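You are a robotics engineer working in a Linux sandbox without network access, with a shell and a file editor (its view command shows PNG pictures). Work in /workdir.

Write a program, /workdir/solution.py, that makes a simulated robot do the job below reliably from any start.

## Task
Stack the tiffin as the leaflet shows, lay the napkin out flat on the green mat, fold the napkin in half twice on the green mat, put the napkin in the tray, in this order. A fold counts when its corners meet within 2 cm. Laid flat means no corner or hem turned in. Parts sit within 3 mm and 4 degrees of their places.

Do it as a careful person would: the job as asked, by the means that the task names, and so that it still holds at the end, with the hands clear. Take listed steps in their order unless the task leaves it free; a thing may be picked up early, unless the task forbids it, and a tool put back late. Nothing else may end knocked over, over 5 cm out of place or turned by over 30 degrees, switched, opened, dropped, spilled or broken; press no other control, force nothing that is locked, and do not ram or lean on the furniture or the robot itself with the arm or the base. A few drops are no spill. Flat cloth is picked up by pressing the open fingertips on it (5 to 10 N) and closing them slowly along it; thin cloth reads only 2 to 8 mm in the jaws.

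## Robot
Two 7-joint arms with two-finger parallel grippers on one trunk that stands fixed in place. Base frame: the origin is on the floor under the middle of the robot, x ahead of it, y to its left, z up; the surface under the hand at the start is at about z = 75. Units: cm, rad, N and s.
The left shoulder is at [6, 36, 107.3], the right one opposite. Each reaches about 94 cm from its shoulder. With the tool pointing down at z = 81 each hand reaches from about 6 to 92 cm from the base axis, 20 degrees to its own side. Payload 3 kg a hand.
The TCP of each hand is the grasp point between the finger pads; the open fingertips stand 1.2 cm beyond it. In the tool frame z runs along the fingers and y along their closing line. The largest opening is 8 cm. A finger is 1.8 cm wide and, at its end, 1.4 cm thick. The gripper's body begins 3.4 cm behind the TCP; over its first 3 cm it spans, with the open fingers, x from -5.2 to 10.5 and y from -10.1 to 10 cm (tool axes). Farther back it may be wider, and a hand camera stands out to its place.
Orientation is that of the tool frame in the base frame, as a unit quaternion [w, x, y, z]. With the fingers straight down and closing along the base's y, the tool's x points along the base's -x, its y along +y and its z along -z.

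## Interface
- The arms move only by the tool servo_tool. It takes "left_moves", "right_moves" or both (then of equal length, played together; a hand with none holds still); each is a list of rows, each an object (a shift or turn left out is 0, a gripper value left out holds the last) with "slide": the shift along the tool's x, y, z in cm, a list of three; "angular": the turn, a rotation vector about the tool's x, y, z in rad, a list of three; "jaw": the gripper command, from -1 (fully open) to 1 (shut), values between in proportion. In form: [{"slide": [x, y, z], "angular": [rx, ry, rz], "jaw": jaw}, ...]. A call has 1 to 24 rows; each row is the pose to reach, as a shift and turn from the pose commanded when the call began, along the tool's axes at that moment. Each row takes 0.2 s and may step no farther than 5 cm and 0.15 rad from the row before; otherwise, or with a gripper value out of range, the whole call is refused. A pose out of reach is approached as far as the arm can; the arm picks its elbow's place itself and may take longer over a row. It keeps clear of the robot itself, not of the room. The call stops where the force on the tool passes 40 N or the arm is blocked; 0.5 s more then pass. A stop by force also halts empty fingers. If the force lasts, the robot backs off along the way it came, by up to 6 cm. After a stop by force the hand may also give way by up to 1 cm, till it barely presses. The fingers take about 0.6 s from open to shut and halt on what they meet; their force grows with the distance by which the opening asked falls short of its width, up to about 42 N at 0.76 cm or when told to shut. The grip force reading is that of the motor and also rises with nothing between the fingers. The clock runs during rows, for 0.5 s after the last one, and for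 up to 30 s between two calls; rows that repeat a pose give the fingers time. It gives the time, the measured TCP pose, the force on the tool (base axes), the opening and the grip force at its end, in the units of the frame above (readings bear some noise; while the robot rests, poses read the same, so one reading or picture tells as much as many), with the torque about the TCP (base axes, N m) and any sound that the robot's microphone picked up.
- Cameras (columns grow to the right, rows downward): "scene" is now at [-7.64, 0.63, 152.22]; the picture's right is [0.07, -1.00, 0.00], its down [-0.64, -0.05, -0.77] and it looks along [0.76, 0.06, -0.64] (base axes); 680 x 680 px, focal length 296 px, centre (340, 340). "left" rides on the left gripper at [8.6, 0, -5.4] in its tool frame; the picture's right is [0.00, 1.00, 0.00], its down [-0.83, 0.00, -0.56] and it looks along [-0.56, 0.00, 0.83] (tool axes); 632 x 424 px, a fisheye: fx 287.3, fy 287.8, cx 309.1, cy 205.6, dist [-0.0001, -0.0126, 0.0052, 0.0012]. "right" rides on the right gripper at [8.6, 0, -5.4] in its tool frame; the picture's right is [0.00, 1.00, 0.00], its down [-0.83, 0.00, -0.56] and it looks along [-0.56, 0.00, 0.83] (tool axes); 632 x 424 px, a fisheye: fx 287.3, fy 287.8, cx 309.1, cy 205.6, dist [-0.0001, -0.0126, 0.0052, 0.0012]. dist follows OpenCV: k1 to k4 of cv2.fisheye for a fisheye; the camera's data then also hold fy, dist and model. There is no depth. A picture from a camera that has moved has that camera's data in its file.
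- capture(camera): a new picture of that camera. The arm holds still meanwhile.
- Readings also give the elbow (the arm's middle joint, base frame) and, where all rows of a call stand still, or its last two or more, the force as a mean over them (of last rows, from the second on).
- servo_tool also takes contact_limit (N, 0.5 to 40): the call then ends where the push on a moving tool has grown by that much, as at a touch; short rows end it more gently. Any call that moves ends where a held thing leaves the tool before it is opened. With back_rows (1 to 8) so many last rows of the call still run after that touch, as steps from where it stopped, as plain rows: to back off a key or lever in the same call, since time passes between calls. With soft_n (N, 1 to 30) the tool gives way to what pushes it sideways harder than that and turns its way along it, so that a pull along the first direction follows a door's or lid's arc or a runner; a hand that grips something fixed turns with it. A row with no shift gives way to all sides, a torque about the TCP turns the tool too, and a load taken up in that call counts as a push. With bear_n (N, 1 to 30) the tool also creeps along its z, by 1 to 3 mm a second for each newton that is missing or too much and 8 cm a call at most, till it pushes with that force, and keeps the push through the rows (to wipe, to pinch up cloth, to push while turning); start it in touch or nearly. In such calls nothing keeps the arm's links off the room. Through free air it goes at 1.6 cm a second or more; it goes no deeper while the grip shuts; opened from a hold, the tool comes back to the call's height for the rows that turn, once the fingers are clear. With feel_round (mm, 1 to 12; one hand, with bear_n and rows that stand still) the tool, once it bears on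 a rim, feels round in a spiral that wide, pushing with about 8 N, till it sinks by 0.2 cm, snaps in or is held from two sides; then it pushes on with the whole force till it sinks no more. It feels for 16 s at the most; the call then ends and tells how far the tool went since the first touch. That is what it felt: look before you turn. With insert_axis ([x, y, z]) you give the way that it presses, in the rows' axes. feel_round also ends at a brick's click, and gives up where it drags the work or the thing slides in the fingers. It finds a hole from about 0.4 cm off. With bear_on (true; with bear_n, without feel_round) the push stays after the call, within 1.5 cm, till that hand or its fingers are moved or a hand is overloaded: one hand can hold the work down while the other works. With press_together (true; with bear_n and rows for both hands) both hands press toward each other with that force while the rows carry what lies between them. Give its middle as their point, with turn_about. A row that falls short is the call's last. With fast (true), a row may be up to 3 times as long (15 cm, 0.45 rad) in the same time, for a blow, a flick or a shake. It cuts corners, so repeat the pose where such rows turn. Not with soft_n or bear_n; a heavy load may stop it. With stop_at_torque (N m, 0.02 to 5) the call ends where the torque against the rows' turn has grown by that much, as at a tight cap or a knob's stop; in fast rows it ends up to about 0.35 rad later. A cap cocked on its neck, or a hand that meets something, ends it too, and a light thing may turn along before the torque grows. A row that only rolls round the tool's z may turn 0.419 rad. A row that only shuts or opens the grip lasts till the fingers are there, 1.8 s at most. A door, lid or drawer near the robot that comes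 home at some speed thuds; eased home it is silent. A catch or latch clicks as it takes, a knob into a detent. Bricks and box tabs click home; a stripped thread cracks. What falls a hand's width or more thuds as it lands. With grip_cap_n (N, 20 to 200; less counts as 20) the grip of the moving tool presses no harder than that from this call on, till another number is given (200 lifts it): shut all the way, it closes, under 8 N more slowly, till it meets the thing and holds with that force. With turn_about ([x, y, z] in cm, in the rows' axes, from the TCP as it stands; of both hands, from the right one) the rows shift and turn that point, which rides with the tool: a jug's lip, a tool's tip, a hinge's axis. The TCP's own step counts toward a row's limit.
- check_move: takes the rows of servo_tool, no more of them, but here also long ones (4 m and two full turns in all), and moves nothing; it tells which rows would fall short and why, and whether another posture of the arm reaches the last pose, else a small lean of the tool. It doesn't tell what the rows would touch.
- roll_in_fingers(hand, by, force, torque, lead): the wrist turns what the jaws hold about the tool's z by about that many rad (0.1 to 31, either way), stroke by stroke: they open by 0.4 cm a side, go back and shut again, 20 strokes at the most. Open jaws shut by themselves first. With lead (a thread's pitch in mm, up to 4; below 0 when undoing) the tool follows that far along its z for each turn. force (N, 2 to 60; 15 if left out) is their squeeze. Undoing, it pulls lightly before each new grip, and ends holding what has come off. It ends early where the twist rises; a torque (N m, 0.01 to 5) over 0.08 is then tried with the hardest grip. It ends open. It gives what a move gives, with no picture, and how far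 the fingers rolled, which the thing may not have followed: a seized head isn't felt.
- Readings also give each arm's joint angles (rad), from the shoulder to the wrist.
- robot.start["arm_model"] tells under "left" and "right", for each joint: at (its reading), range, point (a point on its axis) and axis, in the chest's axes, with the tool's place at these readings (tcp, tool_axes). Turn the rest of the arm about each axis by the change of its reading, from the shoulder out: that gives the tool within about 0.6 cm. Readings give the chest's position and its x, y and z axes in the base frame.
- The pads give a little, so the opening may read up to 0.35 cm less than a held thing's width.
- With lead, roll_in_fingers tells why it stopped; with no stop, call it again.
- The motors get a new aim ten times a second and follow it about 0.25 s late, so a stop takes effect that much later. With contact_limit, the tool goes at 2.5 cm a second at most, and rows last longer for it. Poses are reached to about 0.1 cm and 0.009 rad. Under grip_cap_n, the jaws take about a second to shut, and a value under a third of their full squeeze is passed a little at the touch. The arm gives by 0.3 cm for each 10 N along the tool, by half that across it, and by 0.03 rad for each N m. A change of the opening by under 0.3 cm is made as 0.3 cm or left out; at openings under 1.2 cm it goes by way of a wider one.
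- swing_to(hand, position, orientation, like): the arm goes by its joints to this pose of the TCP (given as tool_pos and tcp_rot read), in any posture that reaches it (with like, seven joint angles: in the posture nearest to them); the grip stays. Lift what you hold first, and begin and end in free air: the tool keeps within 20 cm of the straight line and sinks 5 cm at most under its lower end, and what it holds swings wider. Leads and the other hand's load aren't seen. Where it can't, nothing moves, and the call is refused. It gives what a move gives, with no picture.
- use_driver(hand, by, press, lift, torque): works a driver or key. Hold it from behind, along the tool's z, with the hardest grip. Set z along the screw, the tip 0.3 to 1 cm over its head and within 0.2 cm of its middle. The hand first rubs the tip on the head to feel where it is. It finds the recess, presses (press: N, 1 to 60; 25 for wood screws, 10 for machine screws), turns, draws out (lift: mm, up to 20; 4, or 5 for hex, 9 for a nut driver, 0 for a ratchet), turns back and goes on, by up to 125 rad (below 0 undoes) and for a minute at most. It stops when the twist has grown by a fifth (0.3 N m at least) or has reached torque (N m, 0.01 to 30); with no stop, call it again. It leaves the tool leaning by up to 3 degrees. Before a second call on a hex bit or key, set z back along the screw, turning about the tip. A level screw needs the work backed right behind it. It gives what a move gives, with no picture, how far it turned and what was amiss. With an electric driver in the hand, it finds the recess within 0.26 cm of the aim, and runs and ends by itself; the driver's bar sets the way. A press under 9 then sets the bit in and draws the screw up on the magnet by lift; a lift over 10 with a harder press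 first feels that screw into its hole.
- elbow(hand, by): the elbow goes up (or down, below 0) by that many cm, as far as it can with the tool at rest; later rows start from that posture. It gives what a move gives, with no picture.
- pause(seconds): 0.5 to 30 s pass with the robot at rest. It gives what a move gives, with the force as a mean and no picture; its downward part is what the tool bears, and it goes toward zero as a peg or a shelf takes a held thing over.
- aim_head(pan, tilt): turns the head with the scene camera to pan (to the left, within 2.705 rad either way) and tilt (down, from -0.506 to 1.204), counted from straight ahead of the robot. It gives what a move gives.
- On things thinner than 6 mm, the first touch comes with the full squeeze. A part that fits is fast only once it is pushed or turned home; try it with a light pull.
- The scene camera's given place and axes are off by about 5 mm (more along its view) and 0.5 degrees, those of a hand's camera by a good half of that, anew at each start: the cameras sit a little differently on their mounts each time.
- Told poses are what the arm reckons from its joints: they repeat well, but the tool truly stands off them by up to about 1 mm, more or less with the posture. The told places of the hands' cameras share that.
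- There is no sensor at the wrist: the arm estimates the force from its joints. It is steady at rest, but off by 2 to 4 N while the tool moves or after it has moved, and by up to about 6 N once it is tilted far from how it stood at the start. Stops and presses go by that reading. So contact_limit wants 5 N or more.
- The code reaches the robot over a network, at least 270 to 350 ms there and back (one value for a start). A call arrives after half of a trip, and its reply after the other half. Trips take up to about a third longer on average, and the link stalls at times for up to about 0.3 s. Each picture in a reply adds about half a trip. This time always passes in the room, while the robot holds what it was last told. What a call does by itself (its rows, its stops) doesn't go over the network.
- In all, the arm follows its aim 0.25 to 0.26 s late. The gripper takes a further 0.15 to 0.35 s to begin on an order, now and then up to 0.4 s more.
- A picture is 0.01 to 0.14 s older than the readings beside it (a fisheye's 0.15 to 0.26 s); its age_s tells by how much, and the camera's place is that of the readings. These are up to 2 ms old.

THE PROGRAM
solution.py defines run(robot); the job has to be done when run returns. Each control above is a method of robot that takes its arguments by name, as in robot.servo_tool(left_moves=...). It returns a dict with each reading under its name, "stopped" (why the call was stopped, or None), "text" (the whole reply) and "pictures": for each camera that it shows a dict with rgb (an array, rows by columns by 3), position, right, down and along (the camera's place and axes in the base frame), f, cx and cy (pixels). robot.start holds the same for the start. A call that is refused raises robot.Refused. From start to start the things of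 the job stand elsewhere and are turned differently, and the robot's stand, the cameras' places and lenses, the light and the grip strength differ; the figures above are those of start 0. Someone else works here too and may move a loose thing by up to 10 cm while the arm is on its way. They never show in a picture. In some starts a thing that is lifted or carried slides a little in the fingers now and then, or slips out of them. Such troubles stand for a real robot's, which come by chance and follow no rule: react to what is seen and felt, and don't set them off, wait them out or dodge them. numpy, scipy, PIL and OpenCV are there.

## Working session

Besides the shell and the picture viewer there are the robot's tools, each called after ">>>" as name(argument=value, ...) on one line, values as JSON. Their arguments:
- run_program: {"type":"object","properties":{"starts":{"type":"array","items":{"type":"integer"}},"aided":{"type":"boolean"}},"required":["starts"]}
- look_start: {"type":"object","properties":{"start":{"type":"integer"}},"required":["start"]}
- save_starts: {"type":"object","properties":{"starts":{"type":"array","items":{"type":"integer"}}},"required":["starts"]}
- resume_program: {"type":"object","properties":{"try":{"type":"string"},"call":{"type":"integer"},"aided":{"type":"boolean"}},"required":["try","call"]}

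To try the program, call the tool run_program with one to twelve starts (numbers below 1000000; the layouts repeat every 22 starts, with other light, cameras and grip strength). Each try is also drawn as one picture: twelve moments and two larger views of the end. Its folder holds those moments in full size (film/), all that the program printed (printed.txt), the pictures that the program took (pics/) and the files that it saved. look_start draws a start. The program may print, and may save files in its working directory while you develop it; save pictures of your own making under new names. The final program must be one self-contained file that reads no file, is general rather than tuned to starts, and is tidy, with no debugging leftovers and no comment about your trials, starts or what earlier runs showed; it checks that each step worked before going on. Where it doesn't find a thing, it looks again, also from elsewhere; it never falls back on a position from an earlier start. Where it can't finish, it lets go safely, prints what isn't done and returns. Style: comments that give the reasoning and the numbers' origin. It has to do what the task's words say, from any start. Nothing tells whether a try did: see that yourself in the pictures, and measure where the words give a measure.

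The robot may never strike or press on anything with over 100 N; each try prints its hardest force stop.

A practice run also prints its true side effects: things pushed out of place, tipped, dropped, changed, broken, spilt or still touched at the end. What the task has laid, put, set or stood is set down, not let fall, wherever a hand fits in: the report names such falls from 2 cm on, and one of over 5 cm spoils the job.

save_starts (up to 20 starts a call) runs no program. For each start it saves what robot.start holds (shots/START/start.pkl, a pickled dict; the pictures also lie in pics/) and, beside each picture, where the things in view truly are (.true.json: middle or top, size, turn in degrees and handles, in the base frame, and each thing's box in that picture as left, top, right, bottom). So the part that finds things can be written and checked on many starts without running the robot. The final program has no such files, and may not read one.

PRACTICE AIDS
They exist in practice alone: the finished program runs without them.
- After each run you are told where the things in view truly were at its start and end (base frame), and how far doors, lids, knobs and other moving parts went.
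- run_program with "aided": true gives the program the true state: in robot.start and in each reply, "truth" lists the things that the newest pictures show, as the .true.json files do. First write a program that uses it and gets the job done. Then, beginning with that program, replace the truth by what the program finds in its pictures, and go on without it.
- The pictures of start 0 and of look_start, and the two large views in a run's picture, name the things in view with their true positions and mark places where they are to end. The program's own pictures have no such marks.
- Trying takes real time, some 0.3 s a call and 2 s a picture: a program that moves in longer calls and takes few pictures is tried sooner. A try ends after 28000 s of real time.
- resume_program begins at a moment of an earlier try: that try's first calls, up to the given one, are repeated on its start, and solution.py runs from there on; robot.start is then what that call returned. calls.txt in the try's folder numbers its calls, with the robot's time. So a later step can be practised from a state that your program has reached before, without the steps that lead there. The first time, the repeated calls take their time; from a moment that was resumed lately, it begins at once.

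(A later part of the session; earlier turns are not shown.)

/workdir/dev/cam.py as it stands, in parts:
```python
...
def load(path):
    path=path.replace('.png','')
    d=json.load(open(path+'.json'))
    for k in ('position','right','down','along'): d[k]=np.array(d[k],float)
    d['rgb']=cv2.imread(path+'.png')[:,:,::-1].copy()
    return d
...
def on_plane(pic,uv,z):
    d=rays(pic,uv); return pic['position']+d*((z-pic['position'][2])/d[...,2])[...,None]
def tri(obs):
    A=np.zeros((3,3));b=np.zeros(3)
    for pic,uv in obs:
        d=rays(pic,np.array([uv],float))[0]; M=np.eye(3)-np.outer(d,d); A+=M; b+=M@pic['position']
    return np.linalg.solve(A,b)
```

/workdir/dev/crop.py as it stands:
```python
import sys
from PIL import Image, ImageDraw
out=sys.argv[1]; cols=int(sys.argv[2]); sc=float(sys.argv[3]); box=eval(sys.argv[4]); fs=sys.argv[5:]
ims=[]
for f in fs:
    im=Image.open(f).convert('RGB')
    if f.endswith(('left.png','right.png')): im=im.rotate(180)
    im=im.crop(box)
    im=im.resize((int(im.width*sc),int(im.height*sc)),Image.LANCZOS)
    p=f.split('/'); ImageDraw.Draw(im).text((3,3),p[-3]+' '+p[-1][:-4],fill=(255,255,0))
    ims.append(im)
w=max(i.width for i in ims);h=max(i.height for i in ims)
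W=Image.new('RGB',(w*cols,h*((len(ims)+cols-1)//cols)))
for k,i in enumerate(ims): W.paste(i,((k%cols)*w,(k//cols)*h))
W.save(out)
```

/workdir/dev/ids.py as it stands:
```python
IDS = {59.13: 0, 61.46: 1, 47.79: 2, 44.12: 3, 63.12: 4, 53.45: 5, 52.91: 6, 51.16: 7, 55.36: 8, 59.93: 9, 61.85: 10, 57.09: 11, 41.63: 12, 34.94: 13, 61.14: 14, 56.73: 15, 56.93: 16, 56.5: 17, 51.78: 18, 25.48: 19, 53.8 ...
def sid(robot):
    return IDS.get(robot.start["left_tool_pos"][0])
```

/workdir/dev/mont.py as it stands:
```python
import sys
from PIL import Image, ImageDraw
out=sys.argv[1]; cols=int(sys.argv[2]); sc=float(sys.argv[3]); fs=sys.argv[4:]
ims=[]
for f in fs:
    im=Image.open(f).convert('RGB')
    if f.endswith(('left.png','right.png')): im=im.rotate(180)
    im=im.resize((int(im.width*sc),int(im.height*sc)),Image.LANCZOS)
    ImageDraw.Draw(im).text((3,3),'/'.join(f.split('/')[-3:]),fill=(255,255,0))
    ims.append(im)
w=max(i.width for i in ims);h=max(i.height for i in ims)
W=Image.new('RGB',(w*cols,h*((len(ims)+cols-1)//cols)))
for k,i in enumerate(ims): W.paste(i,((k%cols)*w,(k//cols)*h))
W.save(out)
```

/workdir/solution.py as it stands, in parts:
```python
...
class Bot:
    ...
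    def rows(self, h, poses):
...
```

```bash
cd /workdir; cat > /tmp/m.py <<'EOF'
import sys; sys.path.insert(0,'dev')
from cam import *
P='runs/003_start0/pics/'
L={k:load(P+k) for k in ['004_right','009_left','012_left','014_left']}
def px(x,y,ox,oy): return (631-(x-ox)/1.5+0.17,423-(y-oy)/1.5+0.17)
print('BL',tri([(L['004_right'],px(122,486,0,0)),(L['009_left'],px(1256,520,948,0)),(L['012_left'],px(230,1087,0,636)),(L['014_left'],px(1063,1071,948,636))]))
print('BR',tri([(L['004_right'],px(667,521,0,0)),(L['009_left'],px(1794,481,948,0)),(L['012_left'],px(886,1059,0,636)),(L['014_left'],px(1745,1078,948,636))]))
print('TL',tri([(L['004_right'],px(160,145,0,0)),(L['009_left'],px(1282,112,948,0)),(L['012_left'],px(318,708,0,636))]))
print('TR',tri([(L['004_right'],px(640,116,0,0)),(L['009_left'],px(1756,146,948,0))]))
S=load(P+'000_scene')
print(on_plane(S,[[340,487],[600,508],[490,318],[230,318]],75))
import pickle,json
for s in range(22):
    T={}
    for c in ['scene','left','right']:
        for t in json.load(open(f'shots/{s}/pics/000_{c}.true.json'))['things']:
            T[t['name']+('_top' if 'top' in t else '')]=t
    dy=T['green mat_top']['top'][1]-2.5
    f=lambda n:(round(T[n]['centre'][0],1),round(T[n]['centre'][1]-dy,1)) if n in T else None
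    print(s,dy,f('rice tin'),f('dal tin'),f('stew tin'),f('tiffin lid'),f('tray'),T['tray']['yaw'],f('tiffin leaflet'),f('tiffin carrier'))
EOF
python3 /tmp/m.py
cat > dev/base.py <<'EOF'
import math
import numpy as np
import cv2
from scipy.spatial.transform import Rotation as Rot

PI = math.pi
HANDS = ('left', 'right')
DOWN = np.array([[-1.0, 0, 0], [0, 1.0, 0], [0, 0, -1.0]])
SHOULDER = {'left': np.array([6, 36, 107.3]), 'right': np.array([6, -36, 107.3])}


def log(*a):
    with open('log.txt', 'a') as f:
        print(*a, file=f)


def unit(v):
    v = np.asarray(v, float)
    return v / (np.linalg.norm(v) + 1e-12)


def rot(axis, a):
    return Rot.from_rotvec(unit(axis) * a).as_matrix()


def down(yaw=0.0, pitch=0.0):
    return rot([0, 0, 1], yaw) @ rot([0, 1, 0], -pitch) @ DOWN


def lean(R, toward, a):
    """R tilted so that the fingers point by the angle a toward a level direction."""
    return rot([toward[1], -toward[0], 0], a) @ R


def stretch(h, p, R):
    """Distance from the shoulder to the wrist centre."""
    d = np.asarray(p, float) - 21.0 * R[:, 2] - SHOULDER[h]
    along = d @ R[:, 2]
    return math.hypot(along, math.sqrt(max(d @ d - along * along, 0)) - 8.8)


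def reachable(h, p, R, limit=70.0):
    """The pose, leaned outward by as little as the reach asks for."""
    out = (np.asarray(p, float) - SHOULDER[h])[:2]
    for a in np.arange(0, 1.0, 0.04):
        Q = lean(R, out, a)
        if stretch(h, p, Q) <= limit:
            break
    return np.asarray(p, float), Q


def q2m(q):
    return Rot.from_quat([q[1], q[2], q[3], q[0]]).as_matrix()


def jaw_of(width):
    return float(np.clip(1 - width / 4.0, -1, 1))


class Bot:
    def __init__(self, robot):
        self.robot = robot
        self.last = robot.start
        self.aim = {h: (self.pos(h), self.ori(h)) for h in HANDS}

    def pos(self, h):
        return np.array(self.last[h + '_tool_pos'], float)

    def ori(self, h):
        return q2m(self.last[h + '_tcp_rot'])

    def force(self, h):
        return np.array(self.last[h + '_wrist_force'], float)

    def width(self, h):
        return self.last[h + '_gripper_width']

    def call(self, name, **kw):
        r = getattr(self.robot, name)(**kw)
        if 'left_tool_pos' in r:
            self.last = r
        extra = [l for l in r['text'].split('\n') if not l.startswith(('left_', 'right_', 'time_s', 'chest', 'head', 'taken', 'left joints', 'right joints', 'truth'))]
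        if extra and not (r['stopped'] and 'changed by as much' in r['stopped']):
            log('   !!', name, r.get('time_s'), extra)
        return r

    def send(self, paths, **kw):
        moves = {}
        for h, path in paths.items():
            p0, R0 = self.aim[h]
            moves[h + '_moves'] = rows = []
            for p, R, w in path:
                rows.append({'slide': (R0.T @ (p - p0)).tolist(), 'angular': Rot.from_matrix(R0.T @ R).as_rotvec().tolist()})
                if w is not None:
                    rows[-1]['jaw'] = jaw_of(w)
        r = self.call('servo_tool', **moves, **kw)
        ok = not r['stopped']
        for h, path in paths.items():
            p, R, _ = path[-1]
            off = np.linalg.norm(self.pos(h) - p) > 0.6 or Rot.from_matrix(R.T @ self.ori(h)).magnitude() > 0.05
            if r['stopped'] or 'bear_n' in kw or off:
                self.aim[h] = (self.pos(h), self.ori(h))
                if off and not r['stopped'] and 'bear_n' not in kw:
                    log('   !! short', h, np.round(p, 1), self.pos(h), Rot.from_matrix(R.T @ self.ori(h)).magnitude(), self.last[h + '_joint angles'])
                    ok = False
            else:
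                self.aim[h] = (p, R)
        return ok

    def move(self, step=4.5, turn=0.14, w=None, limit=None, **ways):
        """ways: hand=[(p, R), ...]; the hands pass their n-th points together."""
        n_pts = max(len(v) for v in ways.values())
        paths = {h: [] for h in ways}
        at = dict(self.aim)
        for i in range(n_pts):
            legs, n = {}, 1
            for h, pts in ways.items():
                p, R = pts[min(i, len(pts) - 1)]
                p0, R0 = at[h]
                p = p0 if p is None else np.asarray(p, float)
                R = R0 if R is None else R
                rv = Rot.from_matrix(R0.T @ R).as_rotvec()
                n = max(n, math.ceil(np.linalg.norm(p - p0) / step - 1e-6), math.ceil(np.linalg.norm(rv) / turn))
                legs[h] = (p0, R0, p - p0, rv)
                at[h] = (p, R)
            for h, (p0, R0, dp, rv) in legs.items():
                wh = w.get(h) if isinstance(w, dict) else w
                paths[h] += [(p0 + dp * k / n, R0 @ Rot.from_rotvec(rv * k / n).as_matrix(), wh) for k in range(1, n + 1)]
        kw = {'contact_limit': limit} if limit else {}
        total = len(next(iter(paths.values())))
        for i in range(0, total, 24):
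            if not self.send({h: v[i:i + 24] for h, v in paths.items()}, **kw):
                return False
        return True

    def go(self, h, p=None, R=None, **kw):
        return self.move(**{h: [(p, R)]}, **kw)

    def grip(self, hands, widths, **kw):
        hands = [hands] if isinstance(hands, str) else hands
        return self.send({h: [(*self.aim[h], w) for w in widths] for h in hands}, **kw)

    def snap(self, cam):
        return self.robot.capture(camera=cam)['pictures'][cam]
EOF
cat > dev/aid.py <<'EOF'
def say(b, tag, h):
    r = b.last
    log(tag, h, 't', r['time_s'], 'pos', r[h + '_tool_pos'], 'F', r[h + '_wrist_force'], 'w', r[h + '_gripper_width'], 'gf', r[h + '_finger_force'], 'stop', (r['stopped'] or '')[:20])

def truth(r, name, key='centre'):
    for t in r.get('truth', []):
        if t['name'] == name and key in t:
            return t

def nap(b, cam, tag=''):
    r = b.robot.capture(camera=cam)
    t = truth(r, 'napkin')
    if t:
        c = np.array(t['own_corners'])
        log('   NAP', tag, t['own_corners'], 'open', t['lies_open'], 'top', t['top_z'], 'sides', np.round(np.linalg.norm(c - np.roll(c, -1, 0), axis=1), 1))
        return c
    log('   NAP', tag, 'not seen')

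def pinch(b, spots, z=75.0, w=4.0, f=6, hover=83):
    """spots: {hand: (xy, R)}"""
    b.move(w=w, **{h: [([*xy, max(hover, b.aim[h][0][2] - 8)], R), ([*xy, z + 2.4], R)] for h, (xy, R) in spots.items()})
    for h, (xy, R) in spots.items():
        b.go(h, [*xy, z + 0.6], step=0.3, limit=5)
        ws = list(np.arange(w, 1.25, -0.6)) + [0] * 4
        b.grip(h, ws, bear_n=f); say(b, 'pinched', h)

def wrap(a, lo):
    return (a - lo) % math.pi + lo
EOF
cat > dev/e5.py <<'EOF'
def run(robot):
    b = Bot(robot)
    s = sid(robot)
    c = np.array(truth(robot.start, 'napkin')['own_corners'])
    dy = truth(robot.start, 'green mat', 'top')['top'][1] - 2.5
    y0 = 2.5 + dy
    V = {0: ((80.8, -43.0), (0, -1), 4), 2: ((78.1, -38.3), (-0.85, -0.53), 4), 7: ((75.5, -33.8), (-1, 0.15), 4),
         10: ((83.3, -24.3), (-0.7, 0.7), 4), 6: ((80.8, -43.0), (0, -1), 4), 9: ((78.1, -38.3), (-0.85, -0.53), 4)}
    q, n, w = V[s]
    yaw = wrap(math.atan2(n[1], n[0]) - PI / 2, -PI / 2 + 0.1)
    h = 'right'
    b.move(left=[([45, y0 + 38, 104], down(0))], right=[([76, -34 + dy, 97], down(0))])
    c2 = nap(b, h)
    g = np.array(q) + c2[0, :2] - [83, -24]
    pinch(b, {h: (g, down(yaw))}, w=w)
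    T = np.array([62, y0 + 6]); u = unit([-22, -20])
    b.move(right=[([*g, 86], down(yaw)), reachable(h, [66, -25 + dy, 116], down(yaw)), reachable(h, [*T, 116], down(0.7))])
    b.call('pause', seconds=1)
    c = nap(b, 'scene', 'hang')
    k = int(np.argmin(c[:, 2])); L = 116 - c[k, 2]
    log('hang', L, k)
    b.move(step=2.5, right=[reachable(h, [*T, 75.5 + L], down(0.7)), ([*(T + u * (L - 5)), 83], down(0.7))])
    b.go('left', [T[0] - 4, T[1] + 4, 102], down(0, -0.2))
    c = nap(b, 'left', 'trail')
    d = unit(c[k, :2] - b.pos(h)[:2])
    yl = wrap(math.atan2(d[1], d[0]) - PI / 2, -PI / 2)
    pinch(b, {'left': (c[k, :2] - 0.5 * d, down(yl))}, z=75.2)
    nap(b, 'left', 'tip')
    D = L - 3.5
    yL, yR = y0 + 12, y0 + 12 - D
    R0 = down(0)
    b.move(step=3, left=[(b.pos('left') + [0, 0, 20], None), reachable('left', [64, yL, 104], R0)], right=[(b.pos(h) + [0, 0, 12], None), reachable(h, [64, yR, 104], R0)])
    say(b, 'stretched', 'left'); say(b, 'stretched', h)
    b.call('pause', seconds=1)
    nap(b, 'scene', 'two')
    b.move(step=2, left=[([42, yL + 2, 81], R0), ([37, yL + 5, 77.5], R0)], right=[([42, yR + 2, 81], R0), ([37, yR + 5, 77.5], R0)])
    b.grip(h, [3] * 3)
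    b.move(right=[(b.pos(h) + [0, 0, 10], R0), ([50, y0 - 10, 105], down(0, -0.37))])
    c = nap(b, h, 'triangle')
    j = max([(k + 1) % 4, (k - 1) % 4], key=lambda j: c[j, 0] + 0.5 * c[j, 1])
    e1 = unit(c[k, :2] - c[j, :2])
    e2 = np.array([-e1[1], e1[0]])
    if e2[0] > 0: e2 = -e2
    d = -(e1 + e2) / 2 ** 0.5
    yr = wrap(math.atan2(d[1], d[0]) - PI / 2, 0)
    log('corner', j, c[j], d, yr)
    pinch(b, {h: (c[j, :2] - 0.5 * d, down(yr))}, z=75.2)
    R9 = down(PI / 2)
    two = lambda x, z: dict(left=reachable('left', [x, y0 + 11, z], R9), right=reachable(h, [x, y0 - 13, z], R9))
    path = lambda *pts: {k: [two(*p)[k] for p in pts] for k in HANDS}
    b.move(step=3, left=[(b.pos('left') + [0, 0, 12], None), two(56, 108)['left']], right=[(b.pos(h) + [0, 0, 12], None), two(56, 108)[h]])
    say(b, 'stretched', 'left'); say(b, 'stretched', h)
    b.call('pause', seconds=1)
    nap(b, 'scene', 'open')
    b.move(step=2, **path((82, 106), (56, 80), (52.5, 76.8)))
    b.grip(HANDS, [3] * 4)
    b.move(left=[([51, y0 + 11, 96], R9), ([40, y0 + 36, 104], R0)], right=[([51, y0 - 13, 96], R9), reachable(h, [64, y0, 108], down(0, -0.37))])
    b.grip(h, [8] * 2)
    nap(b, h, 'flat')
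EOF
cat dev/base.py dev/aid.py dev/ids.py dev/e5.py > solution.py
```

```text
BL [84.19315394 25.43903179 75.58265867]
BR [ 84.39171121 -16.21650603  75.52635059]
TL [ 99.32116731  25.68802507 101.41135178]
TR [ 99.6599255  -16.56797618 101.29779568]
[[ 26.07520341   3.07584202  75.        ]
 [ 25.66240918 -60.10213975  75.        ]
 [104.41632397 -58.34370115  75.        ]
 [ 96.04214437  57.34060276  75.        ]]
0 0.0 (54.9, 39.4) (72.2, 27.0) (66.4, 43.2) (85.0, 38.6) (56.5, -30.0) -106.0 None (58.7, 27.0)
1 -10.0 (45.2, 37.4) (71.8, 26.8) (69.9, 41.5) (84.2, 38.3) (60.5, -29.4) -93.0 (93.7, 4.5) (58.7, 27.0)
2 0.0 (56.4, 43.0) (72.5, 27.0) (70.7, 41.3) (84.5, 35.0) (59.4, -30.8) -108.0 None (58.7, 27.0)
3 0.0 (53.2, 43.3) (71.3, 28.1) (69.2, 44.3) (86.0, 34.3) (59.9, -28.2) -92.0 (93.7, 4.5) (58.7, 27.0)
4 0.0 (56.5, 44.5) (72.5, 27.0) (70.0, 43.8) (85.9, 33.6) (54.6, -29.9) -96.0 (92.6, 3.3) (58.7, 27.0)
5 0.0 (52.0, 44.4) (71.5, 28.4) (71.7, 40.2) (84.1, 31.9) (60.7, -29.5) -99.0 (92.6, 3.9) (58.7, 27.0)
6 10.0 (54.4, 40.8) (72.5, 27.0) (68.7, 44.4) (86.0, 36.8) (58.6, -27.7) -87.0 None (58.7, 27.0)
7 10.0 (54.2, 41.7) (72.5, 27.0) (68.6, 43.9) (84.0, 39.1) (52.4, -31.6) -118.0 None (58.7, 27.0)
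8 0.0 (56.4, 41.8) (71.3, 27.9) (71.3, 40.2) (85.7, 38.0) (61.4, -33.6) -87.0 None (58.7, 27.0)
9 10.0 (54.0, 41.2) (71.9, 26.9) (67.6, 45.0) (86.3, 34.0) (60.3, -31.1) -99.0 None (58.7, 27.0)
10 0.0 (44.8, 36.0) (71.4, 27.9) (64.9, 40.9) (81.0, 39.8) (56.2, -30.4) -97.0 (93.2, 4.2) (58.7, 27.0)
11 10.0 (57.8, 45.1) (72.5, 27.0) (70.9, 40.3) (83.8, 33.1) (61.3, -29.0) -84.0 None (58.7, 27.0)
12 10.0 (45.5, 31.8) (72.0, 26.9) (65.0, 42.2) (85.8, 35.4) (57.9, -29.8) -97.0 None (58.7, 27.0)
13 0.0 (56.9, 41.1) (72.1, 27.1) (71.7, 43.6) (84.9, 37.3) (57.4, -31.5) -71.0 (92.8, 5.2) None
14 0.0 (49.9, 41.2) (72.5, 27.0) (68.5, 40.7) (83.7, 33.0) (60.8, -32.6) -77.0 None (58.7, 27.0)
15 0.0 (53.0, 41.4) (72.5, 27.0) (69.9, 43.9) (85.2, 37.8) (60.7, -30.2) -74.0 None (58.7, 27.0)
16 10.0 (45.0, 41.1) (71.7, 27.2) (66.4, 43.2) (80.6, 39.7) (60.8, -29.5) -96.0 None (58.7, 27.0)
17 0.0 (57.0, 41.2) (71.0, 27.0) (70.7, 43.8) (85.6, 34.8) (54.1, -32.7) -98.0 None (58.7, 27.0)
18 10.0 (49.7, 43.4) (71.8, 28.0) (69.8, 41.9) (85.3, 37.4) (61.6, -29.5) -79.0 None (58.7, 27.0)
19 20.0 (54.1, 41.7) (72.5, 27.0) (66.6, 42.6) (79.9, 41.8) (54.8, -32.6) -121.0 None None
20 10.0 (55.5, 43.0) (71.6, 27.5) (67.5, 43.1) (80.7, 40.7) (53.6, -28.1) -93.0 None (58.7, 27.0)
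21 0.0 (54.2, 42.7) (71.7, 27.8) (68.4, 41.6) (84.0, 33.4) (58.2, -30.9) -67.0 None (58.7, 27.0)
```

>>> run_program(starts=[0,2,7,10], aided=true)

```text
start 0: the program ran to its end; ended at 79 s after 33 calls; force stops 2, the hardest at 50 N; side effects: none; picture: runs/008_start0/film.png
truly, at the start (base frame, cm): rice tin middle [54.9, 39.4, 77.3], turned -90.0 degrees; dal tin middle [72.2, 27.0, 77.3], turned -91.0 degrees; stew tin middle [66.4, 43.2, 77.3], turned -89.0 degrees; tiffin lid middle [85.0, 38.6, 76.7], turned -87.0 degrees; napkin middle [84.3, -33.9, 76.7], its own corners [[83.0, -24.0, 75.3], [88.5, -30.8, 75.1], [91.6, -40.3, 75.1], [76.8, -33.1, 75.1]], 26% lying open; green mat top [66.5, 2.5, 75.2], turned 90.0 degrees; tray top [56.5, -30.0, 75.5], turned -106.0 degrees; tiffin carrier middle [58.7, 27.0, 82.0], turned -90.0 degrees; tray middle [56.5, -30.0, 76.4], turned -106.0 degrees; spice scoop middle [59.0, 58.0, 75.5], turned -20.0 degrees; salt cup middle [58.0, 66.5, 77.0], turned -90.0 degrees
truly, at the end (base frame, cm): rice tin middle [54.9, 39.4, 77.3], turned -90.0 degrees; dal tin middle [72.2, 27.0, 77.3], turned -91.0 degrees; stew tin middle [66.4, 43.2, 77.3], turned -89.0 degrees; tiffin lid middle [85.0, 38.6, 76.7], turned -87.0 degrees; napkin middle [65.3, 7.3, 76.6], its own corners [[66.8, 20.1, 75.3], [70.1, 1.8, 75.3], [60.2, -5.1, 75.3], [57.4, 12.6, 75.4]], 36% lying open; green mat top [66.5, 2.5, 75.2], turned 90.0 degrees; tray top [56.5, -30.0, 75.5], turned -106.0 degrees; tiffin carrier middle [58.7, 27.0, 82.0], turned -90.0 degrees; tiffin leaflet middle [93.7, 4.5, 88.3], turned -90.0 degrees; spice scoop middle [59.0, 58.0, 75.5], turned -20.0 degrees; salt cup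 middle [58.0, 66.5, 77.0], turned -90.0 degrees

start 2: the program ran to its end; ended at 88 s after 34 calls; force stops 0; side effects: none; picture: runs/008_start2/film.png
truly, at the start (base frame, cm): rice tin middle [56.4, 43.0, 77.3], turned -68.0 degrees; dal tin middle [72.5, 27.0, 77.3], turned -90.0 degrees; stew tin middle [70.7, 41.3, 77.3], turned -95.0 degrees; tiffin lid middle [84.5, 35.0, 76.7], turned -77.0 degrees; napkin middle [84.3, -33.9, 76.7], its own corners [[83.0, -24.0, 75.3], [88.5, -30.8, 75.1], [91.6, -40.3, 75.1], [76.8, -33.1, 75.1]], 26% lying open; green mat top [66.5, 2.5, 75.2], turned 90.0 degrees; tray top [59.4, -30.8, 75.5], turned -108.0 degrees; tray middle [59.4, -30.8, 76.4], turned -108.0 degrees; tiffin carrier middle [58.7, 27.0, 82.0], turned -90.0 degrees
truly, at the end (base frame, cm): rice tin middle [56.4, 43.0, 77.3], turned -68.0 degrees; dal tin middle [72.5, 27.0, 77.3], turned -90.0 degrees; stew tin middle [70.7, 41.3, 77.3], turned -95.0 degrees; tiffin lid middle [84.5, 35.0, 76.7], turned -77.0 degrees; napkin middle [68.7, 12.9, 76.7], its own corners [[68.6, 10.1, 75.3], [50.9, 13.3, 76.6], [72.8, 16.0, 77.6], [71.0, 10.0, 75.3]], 55% lying open; green mat top [66.5, 2.5, 75.2], turned 90.0 degrees; tray top [59.4, -30.8, 75.5], turned -108.0 degrees; tiffin carrier middle [58.7, 27.0, 82.0], turned -90.0 degrees; tiffin leaflet middle [93.7, 4.5, 88.3], turned -90.0 degrees; spice scoop middle [59.0, 58.0, 75.5], turned -20.0 degrees; salt cup middle [58.0, 66.5, 77.0], turned -90.0 degrees

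start 7: the program ran to its end; ended at 90 s after 34 calls; force stops 0; side effects: none; picture: runs/008_start7/film.png
truly, at the start (base frame, cm): rice tin middle [54.2, 51.7, 77.3], turned -97.0 degrees; dal tin middle [72.5, 37.0, 77.3], turned -90.0 degrees; stew tin middle [68.6, 53.9, 77.3], turned -72.0 degrees; tiffin lid middle [84.0, 49.1, 76.7], turned -97.0 degrees; napkin middle [84.3, -23.9, 76.7], its own corners [[83.0, -14.0, 75.3], [88.5, -20.8, 75.1], [91.6, -30.3, 75.1], [76.8, -23.1, 75.1]], 26% lying open; green mat top [66.5, 12.5, 75.2], turned 90.0 degrees; tray top [52.4, -21.6, 75.5], turned -118.0 degrees; tiffin carrier middle [58.7, 37.0, 82.0], turned -90.0 degrees; tray middle [52.4, -21.6, 76.4], turned -118.0 degrees; spice scoop middle [59.0, 68.0, 75.5], turned -20.0 degrees
truly, at the end (base frame, cm): rice tin middle [54.2, 51.7, 77.3], turned -97.0 degrees; dal tin middle [72.5, 37.0, 77.3], turned -90.0 degrees; stew tin middle [68.6, 53.9, 77.3], turned -72.0 degrees; tiffin lid middle [84.0, 49.1, 76.7], turned -97.0 degrees; napkin middle [67.9, 23.7, 76.4], its own corners [[74.3, 18.7, 77.8], [51.9, 23.6, 75.3], [74.6, 18.3, 75.8], [63.4, 22.2, 76.2]], 34% lying open; green mat top [66.5, 12.5, 75.2], turned 90.0 degrees; tray top [52.4, -21.6, 75.5], turned -118.0 degrees; tiffin carrier middle [58.7, 37.0, 82.0], turned -90.0 degrees; tiffin leaflet middle [92.8, 15.9, 88.3], turned -89.0 degrees; spice scoop middle [59.0, 68.0, 75.5], turned -20.0 degrees; salt cup middle [58.0, 76.5, 77.0], turned -90.0 degrees

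start 10: the program ran to its end; ended at 85 s after 34 calls; force stops 1, the hardest at 40 N; side effects: none; picture: runs/008_start10/film.png
truly, at the start (base frame, cm): rice tin middle [44.8, 36.0, 77.3], turned -104.0 degrees; dal tin middle [71.4, 27.9, 77.3], turned -87.0 degrees; stew tin middle [64.9, 40.9, 77.3], turned -107.0 degrees; tiffin lid middle [81.0, 39.8, 76.7], turned -93.0 degrees; napkin middle [84.3, -33.9, 76.7], its own corners [[83.0, -24.0, 75.3], [88.5, -30.8, 75.1], [91.6, -40.3, 75.1], [76.8, -33.1, 75.1]], 26% lying open; green mat top [66.5, 2.5, 75.2], turned 90.0 degrees; tray top [56.2, -30.4, 75.5], turned -97.0 degrees; tray middle [56.2, -30.4, 76.4], turned -97.0 degrees; tiffin carrier middle [58.7, 27.0, 82.0], turned -90.0 degrees; tiffin leaflet middle [93.2, 4.2, 88.3], turned -90.0 degrees
truly, at the end (base frame, cm): rice tin middle [44.8, 36.0, 77.3], turned -104.0 degrees; dal tin middle [71.4, 27.9, 77.3], turned -87.0 degrees; stew tin middle [64.9, 40.9, 77.3], turned -107.0 degrees; tiffin lid middle [81.0, 39.8, 76.7], turned -93.0 degrees; napkin middle [66.6, -10.8, 76.6], its own corners [[70.2, -22.9, 75.5], [78.7, -12.0, 75.3], [72.8, -6.7, 75.3], [56.6, -11.5, 78.2]], 44% lying open; green mat top [66.5, 2.5, 75.2], turned 90.0 degrees; tray top [56.3, -31.5, 75.5], turned -97.0 degrees; tiffin carrier middle [58.7, 27.0, 82.0], turned -90.0 degrees; tiffin leaflet middle [93.2, 4.2, 88.3], turned -90.0 degrees; spice scoop middle [59.0, 58.0, 75.5], turned -20.0 degrees; salt cup middle [58.0, 66.5, 77.0], turned -90.0 degrees
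```

```bash
cd /workdir; for R in runs/008*; do echo $R; cat $R/log.txt | cut -c1-220 | tail -n +2; done; F=""; for R in runs/008*; do F="$F $(ls $R/pics/*.png | grep -v scene | sed -n '4,7p')"; done; python3 dev/mont.py v/a.png 4 0.75 $F
```

```text
runs/008_start0
pinched right t 10.4 pos [80.85, -43.07, 76.35] F [-0.1, -1.3, 7.1] w 0.15 gf 42.3 stop 
   NAP hang [[58.2, 8.8, 84.7], [66.1, 4.6, 89.0], [59.9, 13.0, 109.1], [58.4, 9.2, 102.1]] open 0.11 top 116.7 sides [ 9.9 22.6  8.1 17.4]
hang 31.299999999999997 0
   NAP trail [[58.1, 9.1, 75.2], [62.1, 2.0, 75.3], [42.2, -2.0, 76.7], [44.0, -3.3, 76.0]] open 0.35 top 83.8 sides [ 8.1 20.3  2.3 18.8]
pinched left t 33.2 pos [57.92, 8.66, 76.61] F [-0.4, -1.3, 6.3] w 0.22 gf 42.0 stop 
   NAP tip [[58.4, 8.3, 75.3], [62.1, 2.0, 75.3], [43.6, -2.6, 76.0], [44.1, -2.6, 76.0]] open 0.33 top 83.8 sides [ 7.3 19.1  0.5 18. ]
   !! short left [ 64.   14.5 104. ] [ 63.68  13.79 103.76] 0.002828425239130386 [0.197, 0.241, 0.185, 1.845, -0.051, 1.058, 0.4]
stretched left t 37.6 pos [63.68, 13.79, 103.76] F [0.4, -15.0, -0.9] w 0.22 gf 42.0 stop 
stretched right t 37.6 pos [63.83, -12.78, 103.81] F [-0.5, 11.8, 0.9] w 0.15 gf 41.6 stop 
   NAP two [[64.3, 13.8, 102.4], [69.7, 10.5, 90.7], [60.9, -5.7, 101.0], [62.3, -6.6, 91.6]] open 0.3 top 104.8 sides [13.3 21.1  9.5 23.2]
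   !! short right [37.  -8.3 77.5] [36.95 -7.67 77.66] 0.023408330880046346 [0.553, 0.332, 0.141, 2.634, -0.173, 0.169, 0.845]
   NAP triangle [[37.7, 20.2, 76.2], [52.7, 14.7, 75.3], [34.5, 2.4, 76.3], [44.8, -0.2, 75.1]] open 0.43 top 78.6 sides [16.  22.  10.7 21.6]
corner 1 [52.7 14.7 75.3] [0.90731061 0.42046101] 2.004749696188793
   !! short right [52.2 14.5 77.6] [52.13 13.64 77.02] 0.01983620571859983 [0.545, 0.864, 0.316, 1.625, -0.372, 0.73, -0.956]
pinched right t 59.6 pos [52.11, 13.93, 76.51] F [-2.0, -3.0, 6.1] w 0.15 gf 41.6 stop 
   !! servo_tool 63.4 ['stops so far: 1, the hardest at 50 N', 'stopped in row 15 (left hand): the force on the tool passed its limit at 50 N (the readings are from after the stop); the commanded pose is now the measured
stretched left t 63.4 pos [50.49, 13.92, 102.92] F [3.5, -9.1, -0.7] w 0.22 gf 42.0 stop stopped in row 15 (l
stretched right t 63.4 pos [54.15, -1.53, 102.66] F [-0.7, 5.9, 2.1] w 0.15 gf 41.7 stop stopped in row 15 (l
   !! pause 65.3 ['stops so far: 1, the hardest at 50 N']
   NAP open [[50.8, 14.6, 101.5], [54.1, -0.4, 101.8], [53.0, 0.1, 75.7], [46.7, 17.3, 77.9]] open 0.09 top 103.9 sides [15.4 26.1 18.4 24.1]
   !! servo_tool 68.2 ['stops so far: 2, the hardest at 50 N', 'stopped in row 8 (left hand): the force on the tool passed its limit at 42 N (the readings are from after the stop); the commanded pose is now the measured 
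   !! servo_tool 71.6 ['stops so far: 2, the hardest at 50 N']
   !! servo_tool 75.7 ['stops so far: 2, the hardest at 50 N']
   !! servo_tool 78.0 ['stops so far: 2, the hardest at 50 N']
   NAP flat [[66.8, 20.1, 75.3], [70.1, 1.8, 75.3], [60.2, -5.1, 75.3], [57.4, 12.6, 75.4]] open 0.36 top 80.3 sides [18.6 12.1 17.9 12. ]
runs/008_start10
pinched right t 12.1 pos [83.41, -24.32, 76.44] F [-1.0, -0.7, 5.6] w 0.17 gf 22.7 stop 
   NAP hang [[61.8, 8.0, 115.4], [59.0, 8.1, 91.6], [65.4, 16.3, 78.0], [58.0, 8.8, 89.9]] open 0.13 top 115.8 sides [24.  17.1 15.9 25.8]
hang 38.0 2
   NAP trail [[37.1, -14.1, 82.6], [51.6, 1.8, 75.2], [65.7, 11.5, 75.3], [52.5, -4.0, 75.3]] open 0.41 top 82.9 sides [22.8 17.1 20.4 19.8]
pinched left t 35.3 pos [65.37, 10.93, 76.56] F [-1.5, -4.2, 5.0] w 0.0 gf 14.8 stop 
   NAP tip [[37.1, -14.1, 82.6], [51.5, 1.7, 75.2], [65.7, 11.5, 75.2], [52.5, -4.0, 75.3]] open 0.4 top 82.9 sides [22.6 17.3 20.4 19.8]
stretched left t 40.1 pos [64.13, 14.53, 103.69] F [1.0, -2.4, 0.2] w 0.0 gf 15.0 stop 
stretched right t 40.1 pos [64.05, -20.17, 103.73] F [0.6, -1.0, -0.9] w 0.17 gf 23.1 stop 
   NAP two [[63.6, -20.3, 103.4], [62.2, -20.7, 79.4], [57.3, -4.3, 75.3], [61.9, -19.9, 77.3]] open 0.2 top 103.7 sides [24.  17.6 16.4 26.2]
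   NAP triangle [[36.1, -15.3, 76.6], [58.4, -20.0, 75.3], [57.4, -4.5, 75.3], [58.8, -20.1, 75.0]] open 0.33 top 79.6 sides [22.8 15.5 15.7 23.3]
corner 3 [ 58.8 -20.1  75. ] [ 0.76748067 -0.64107209] 0.8749019817490584
   !! servo_tool 55.7 ['stops so far: 1, the hardest at 40 N', 'stopped in row 12 (right hand): the force on the tool passed its limit at 40 N (the readings are from after the stop); the commanded pose is now the measure
   !! servo_tool 59.8 ['stops so far: 1, the hardest at 40 N']
pinched right t 59.8 pos [58.42, -19.85, 79.0] F [0.3, -0.1, 6.1] w 0.17 gf 22.7 stop 
   !! servo_tool 64.2 ['stops so far: 1, the hardest at 40 N']
stretched left t 64.2 pos [56.22, 13.38, 107.66] F [-0.6, -1.9, 1.1] w 0.0 gf 15.3 stop 
stretched right t 64.2 pos [56.14, -10.64, 107.77] F [0.8, -1.1, -1.4] w 0.17 gf 22.8 stop 
   !! pause 66.1 ['stops so far: 1, the hardest at 40 N']
   NAP open [[59.0, -16.9, 88.1], [58.0, -14.3, 76.3], [55.8, -5.5, 83.2], [58.5, -11.8, 103.1]] open 0.14 top 107.5 sides [12.1 11.4 21.  15.9]
   !! servo_tool 72.2 ['stops so far: 1, the hardest at 40 N']
   !! servo_tool 75.5 ['stops so far: 1, the hardest at 40 N']
   !! servo_tool 78.1 ['stops so far: 1, the hardest at 40 N']
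   !! servo_tool 82.4 ['stops so far: 1, the hardest at 40 N']
   !! servo_tool 84.4 ['stops so far: 1, the hardest at 40 N']
   NAP flat [[70.2, -22.9, 75.5], [78.7, -12.0, 75.3], [72.8, -6.7, 75.3], [56.6, -11.5, 78.2]] open 0.44 top 80.7 sides [13.8  7.9 17.1 18. ]
runs/008_start2
pinched right t 11.1 pos [78.15, -38.3, 76.31] F [-0.8, 0.2, 5.9] w 0.2 gf 42.0 stop 
   NAP hang [[58.4, 2.4, 89.3], [61.5, 13.9, 86.2], [70.1, 14.7, 102.0], [65.1, 6.5, 113.4]] open 0.14 top 116.0 sides [12.3 18.  14.9 25.3]
hang 29.799999999999997 1
   NAP trail [[56.5, 1.0, 75.3], [60.5, 9.6, 76.7], [55.3, -1.7, 76.2], [46.9, -11.4, 81.2]] open 0.29 top 83.1 sides [ 9.6 12.4 13.8 16.8]
pinched left t 35.9 pos [60.17, 9.17, 76.54] F [0.0, -0.7, 5.3] w 0.17 gf 37.4 stop 
   NAP tip [[56.6, 1.0, 75.3], [60.1, 9.2, 77.6], [55.3, -1.4, 75.8], [46.9, -11.4, 81.2]] open 0.3 top 83.1 sides [ 9.2 11.8 14.1 16.8]
stretched left t 40.2 pos [64.14, 14.46, 103.84] F [-0.3, -0.8, -1.3] w 0.17 gf 37.2 stop 
stretched right t 40.2 pos [64.12, -11.73, 103.72] F [0.7, 0.3, -1.3] w 0.2 gf 42.4 stop 
   NAP two [[61.0, 3.0, 81.7], [64.1, 14.4, 104.8], [72.3, -5.2, 89.7], [62.3, -15.7, 100.3]] open 0.35 top 104.8 sides [25.9 26.1 18.  26.4]
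   NAP triangle [[53.2, 6.0, 75.3], [37.0, 19.6, 78.4], [53.8, 0.4, 75.3], [34.6, -12.5, 75.1]] open 0.5 top 78.4 sides [21.4 25.7 23.1 26.2]
corner 0 [53.2  6.  75.3] [0.99621546 0.08691813] 1.6578242687063416
pinched right t 62.3 pos [52.57, 6.05, 76.58] F [-1.7, 2.9, 4.5] w 0.0 gf 32.7 stop 
stretched left t 66.3 pos [55.96, 13.47, 107.82] F [0.5, 0.0, -1.7] w 0.17 gf 36.7 stop 
stretched right t 66.3 pos [56.03, -10.44, 107.88] F [-0.1, 1.3, -0.7] w 0.0 gf 32.3 stop 
   NAP open [[51.7, 12.3, 83.2], [56.0, 13.4, 108.9], [60.9, 22.6, 84.4], [56.8, 6.7, 75.3]] open 0.17 top 108.9 sides [26.1 26.6 18.8 10.9]
   NAP flat [[68.6, 10.1, 75.3], [50.9, 13.3, 76.6], [72.8, 16.0, 77.6], [71.0, 10.0, 75.3]] open 0.55 top 80.4 sides [18.  22.1  6.7  2.4]
runs/008_start7
pinched right t 11.4 pos [75.6, -23.79, 76.42] F [0.1, -0.1, 6.4] w 0.2 gf 42.5 stop 
   NAP hang [[61.2, 19.5, 92.1], [70.1, 18.2, 82.5], [59.2, 12.3, 93.1], [62.1, 19.8, 113.9]] open 0.16 top 115.9 sides [13.2 16.3 22.3 21.8]
hang 33.5 1
   NAP trail [[52.7, 15.9, 77.2], [65.4, 17.1, 75.3], [47.5, 5.6, 75.1], [40.7, 0.2, 80.8]] open 0.45 top 83.3 sides [12.9 21.3 10.4 20.1]
pinched left t 34.7 pos [65.11, 16.84, 76.48] F [-1.3, -0.3, 5.7] w 0.16 gf 34.3 stop 
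   NAP tip [[55.1, 15.9, 78.0], [65.1, 16.8, 75.4], [47.2, 5.8, 75.1], [40.5, 0.2, 80.9]] open 0.45 top 83.3 sides [10.4 21.  10.5 21.6]
stretched left t 40.0 pos [63.97, 24.46, 103.8] F [-0.9, 1.5, 0.8] w 0.16 gf 34.3 stop 
stretched right t 40.0 pos [63.95, -5.59, 103.65] F [0.3, 0.0, -1.8] w 0.18 gf 41.8 stop 
   NAP two [[59.6, 14.3, 100.9], [63.9, 24.4, 102.7], [61.4, 6.5, 85.6], [64.3, -4.5, 102.1]] open 0.42 top 104.2 sides [11.1 24.9 20.  19.4]
   NAP triangle [[36.2, 20.1, 78.5], [36.9, 29.4, 76.2], [46.9, 10.4, 75.1], [36.9, 0.1, 76.2]] open 0.42 top 78.5 sides [ 9.6 21.5 14.4 20.1]
corner 2 [46.9 10.4 75.1] [ 0.95506414 -0.29639921] 1.2698760924344714
pinched right t 65.9 pos [46.3, 10.6, 76.43] F [1.6, 0.6, 4.8] w 0.0 gf 32.7 stop 
stretched left t 69.9 pos [55.95, 23.45, 107.86] F [-0.5, 0.1, 0.0] w 0.16 gf 34.2 stop 
stretched right t 69.9 pos [55.92, -0.48, 107.73] F [0.7, -0.3, -0.2] w 0.0 gf 32.4 stop 
   NAP open [[60.9, 24.1, 82.6], [55.8, 23.3, 106.7], [51.4, 22.3, 82.5], [52.2, 16.7, 75.3]] open 0.15 top 107.4 sides [24.6 24.6  9.2 13.6]
   NAP flat [[74.3, 18.7, 77.8], [51.9, 23.6, 75.3], [74.6, 18.3, 75.8], [63.4, 22.2, 76.2]] open 0.34 top 79.0 sides [23.1 23.3 11.9 11.6]
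```

View /workdir/v/a.png

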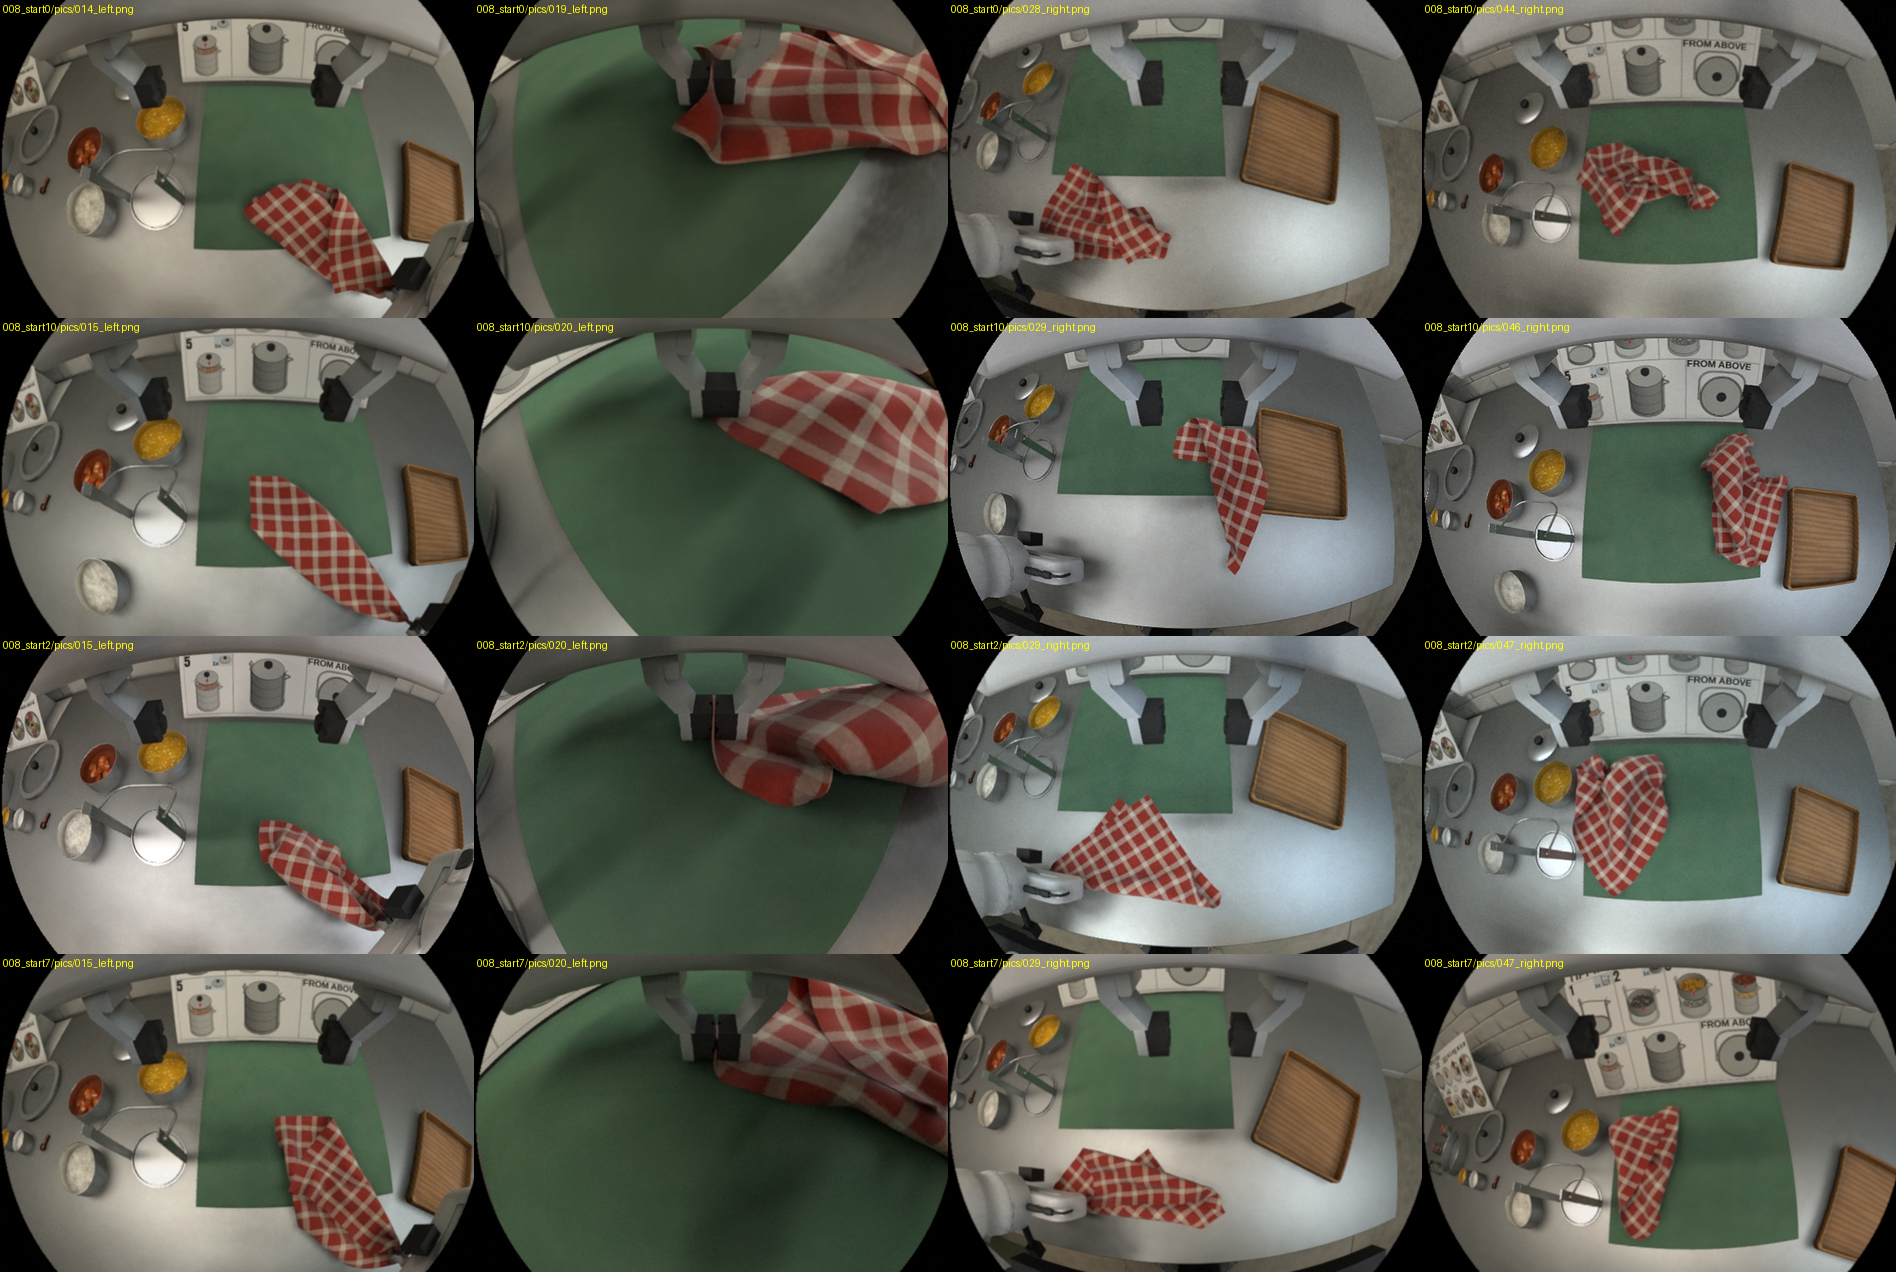

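```bash
cd /workdir; F=""; for R in runs/008*; do F="$F $(ls $R/pics/*scene.png | sed -n '2,4p')"; done; python3 dev/crop.py v/a.png 6 2.0 "(270,200,430,420)" $F; python3 - <<'EOF'
from PIL import Image
a=Image.open('runs/008_start0/pics/028_right.png').rotate(180).crop((100,190,330,380)).resize((690,570),Image.LANCZOS)
b=Image.open('runs/008_start7/pics/029_right.png').rotate(180).crop((130,210,390,400)).resize((780,570),Image.LANCZOS)
A=Image.open('v/a.png'); W=Image.new('RGB',(A.width,A.height+570)); W.paste(A,(0,0)); W.paste(a,(0,A.height)); W.paste(b,(700,A.height)); W.save('v/a.png')
EOF
```

```text
(no output)
```

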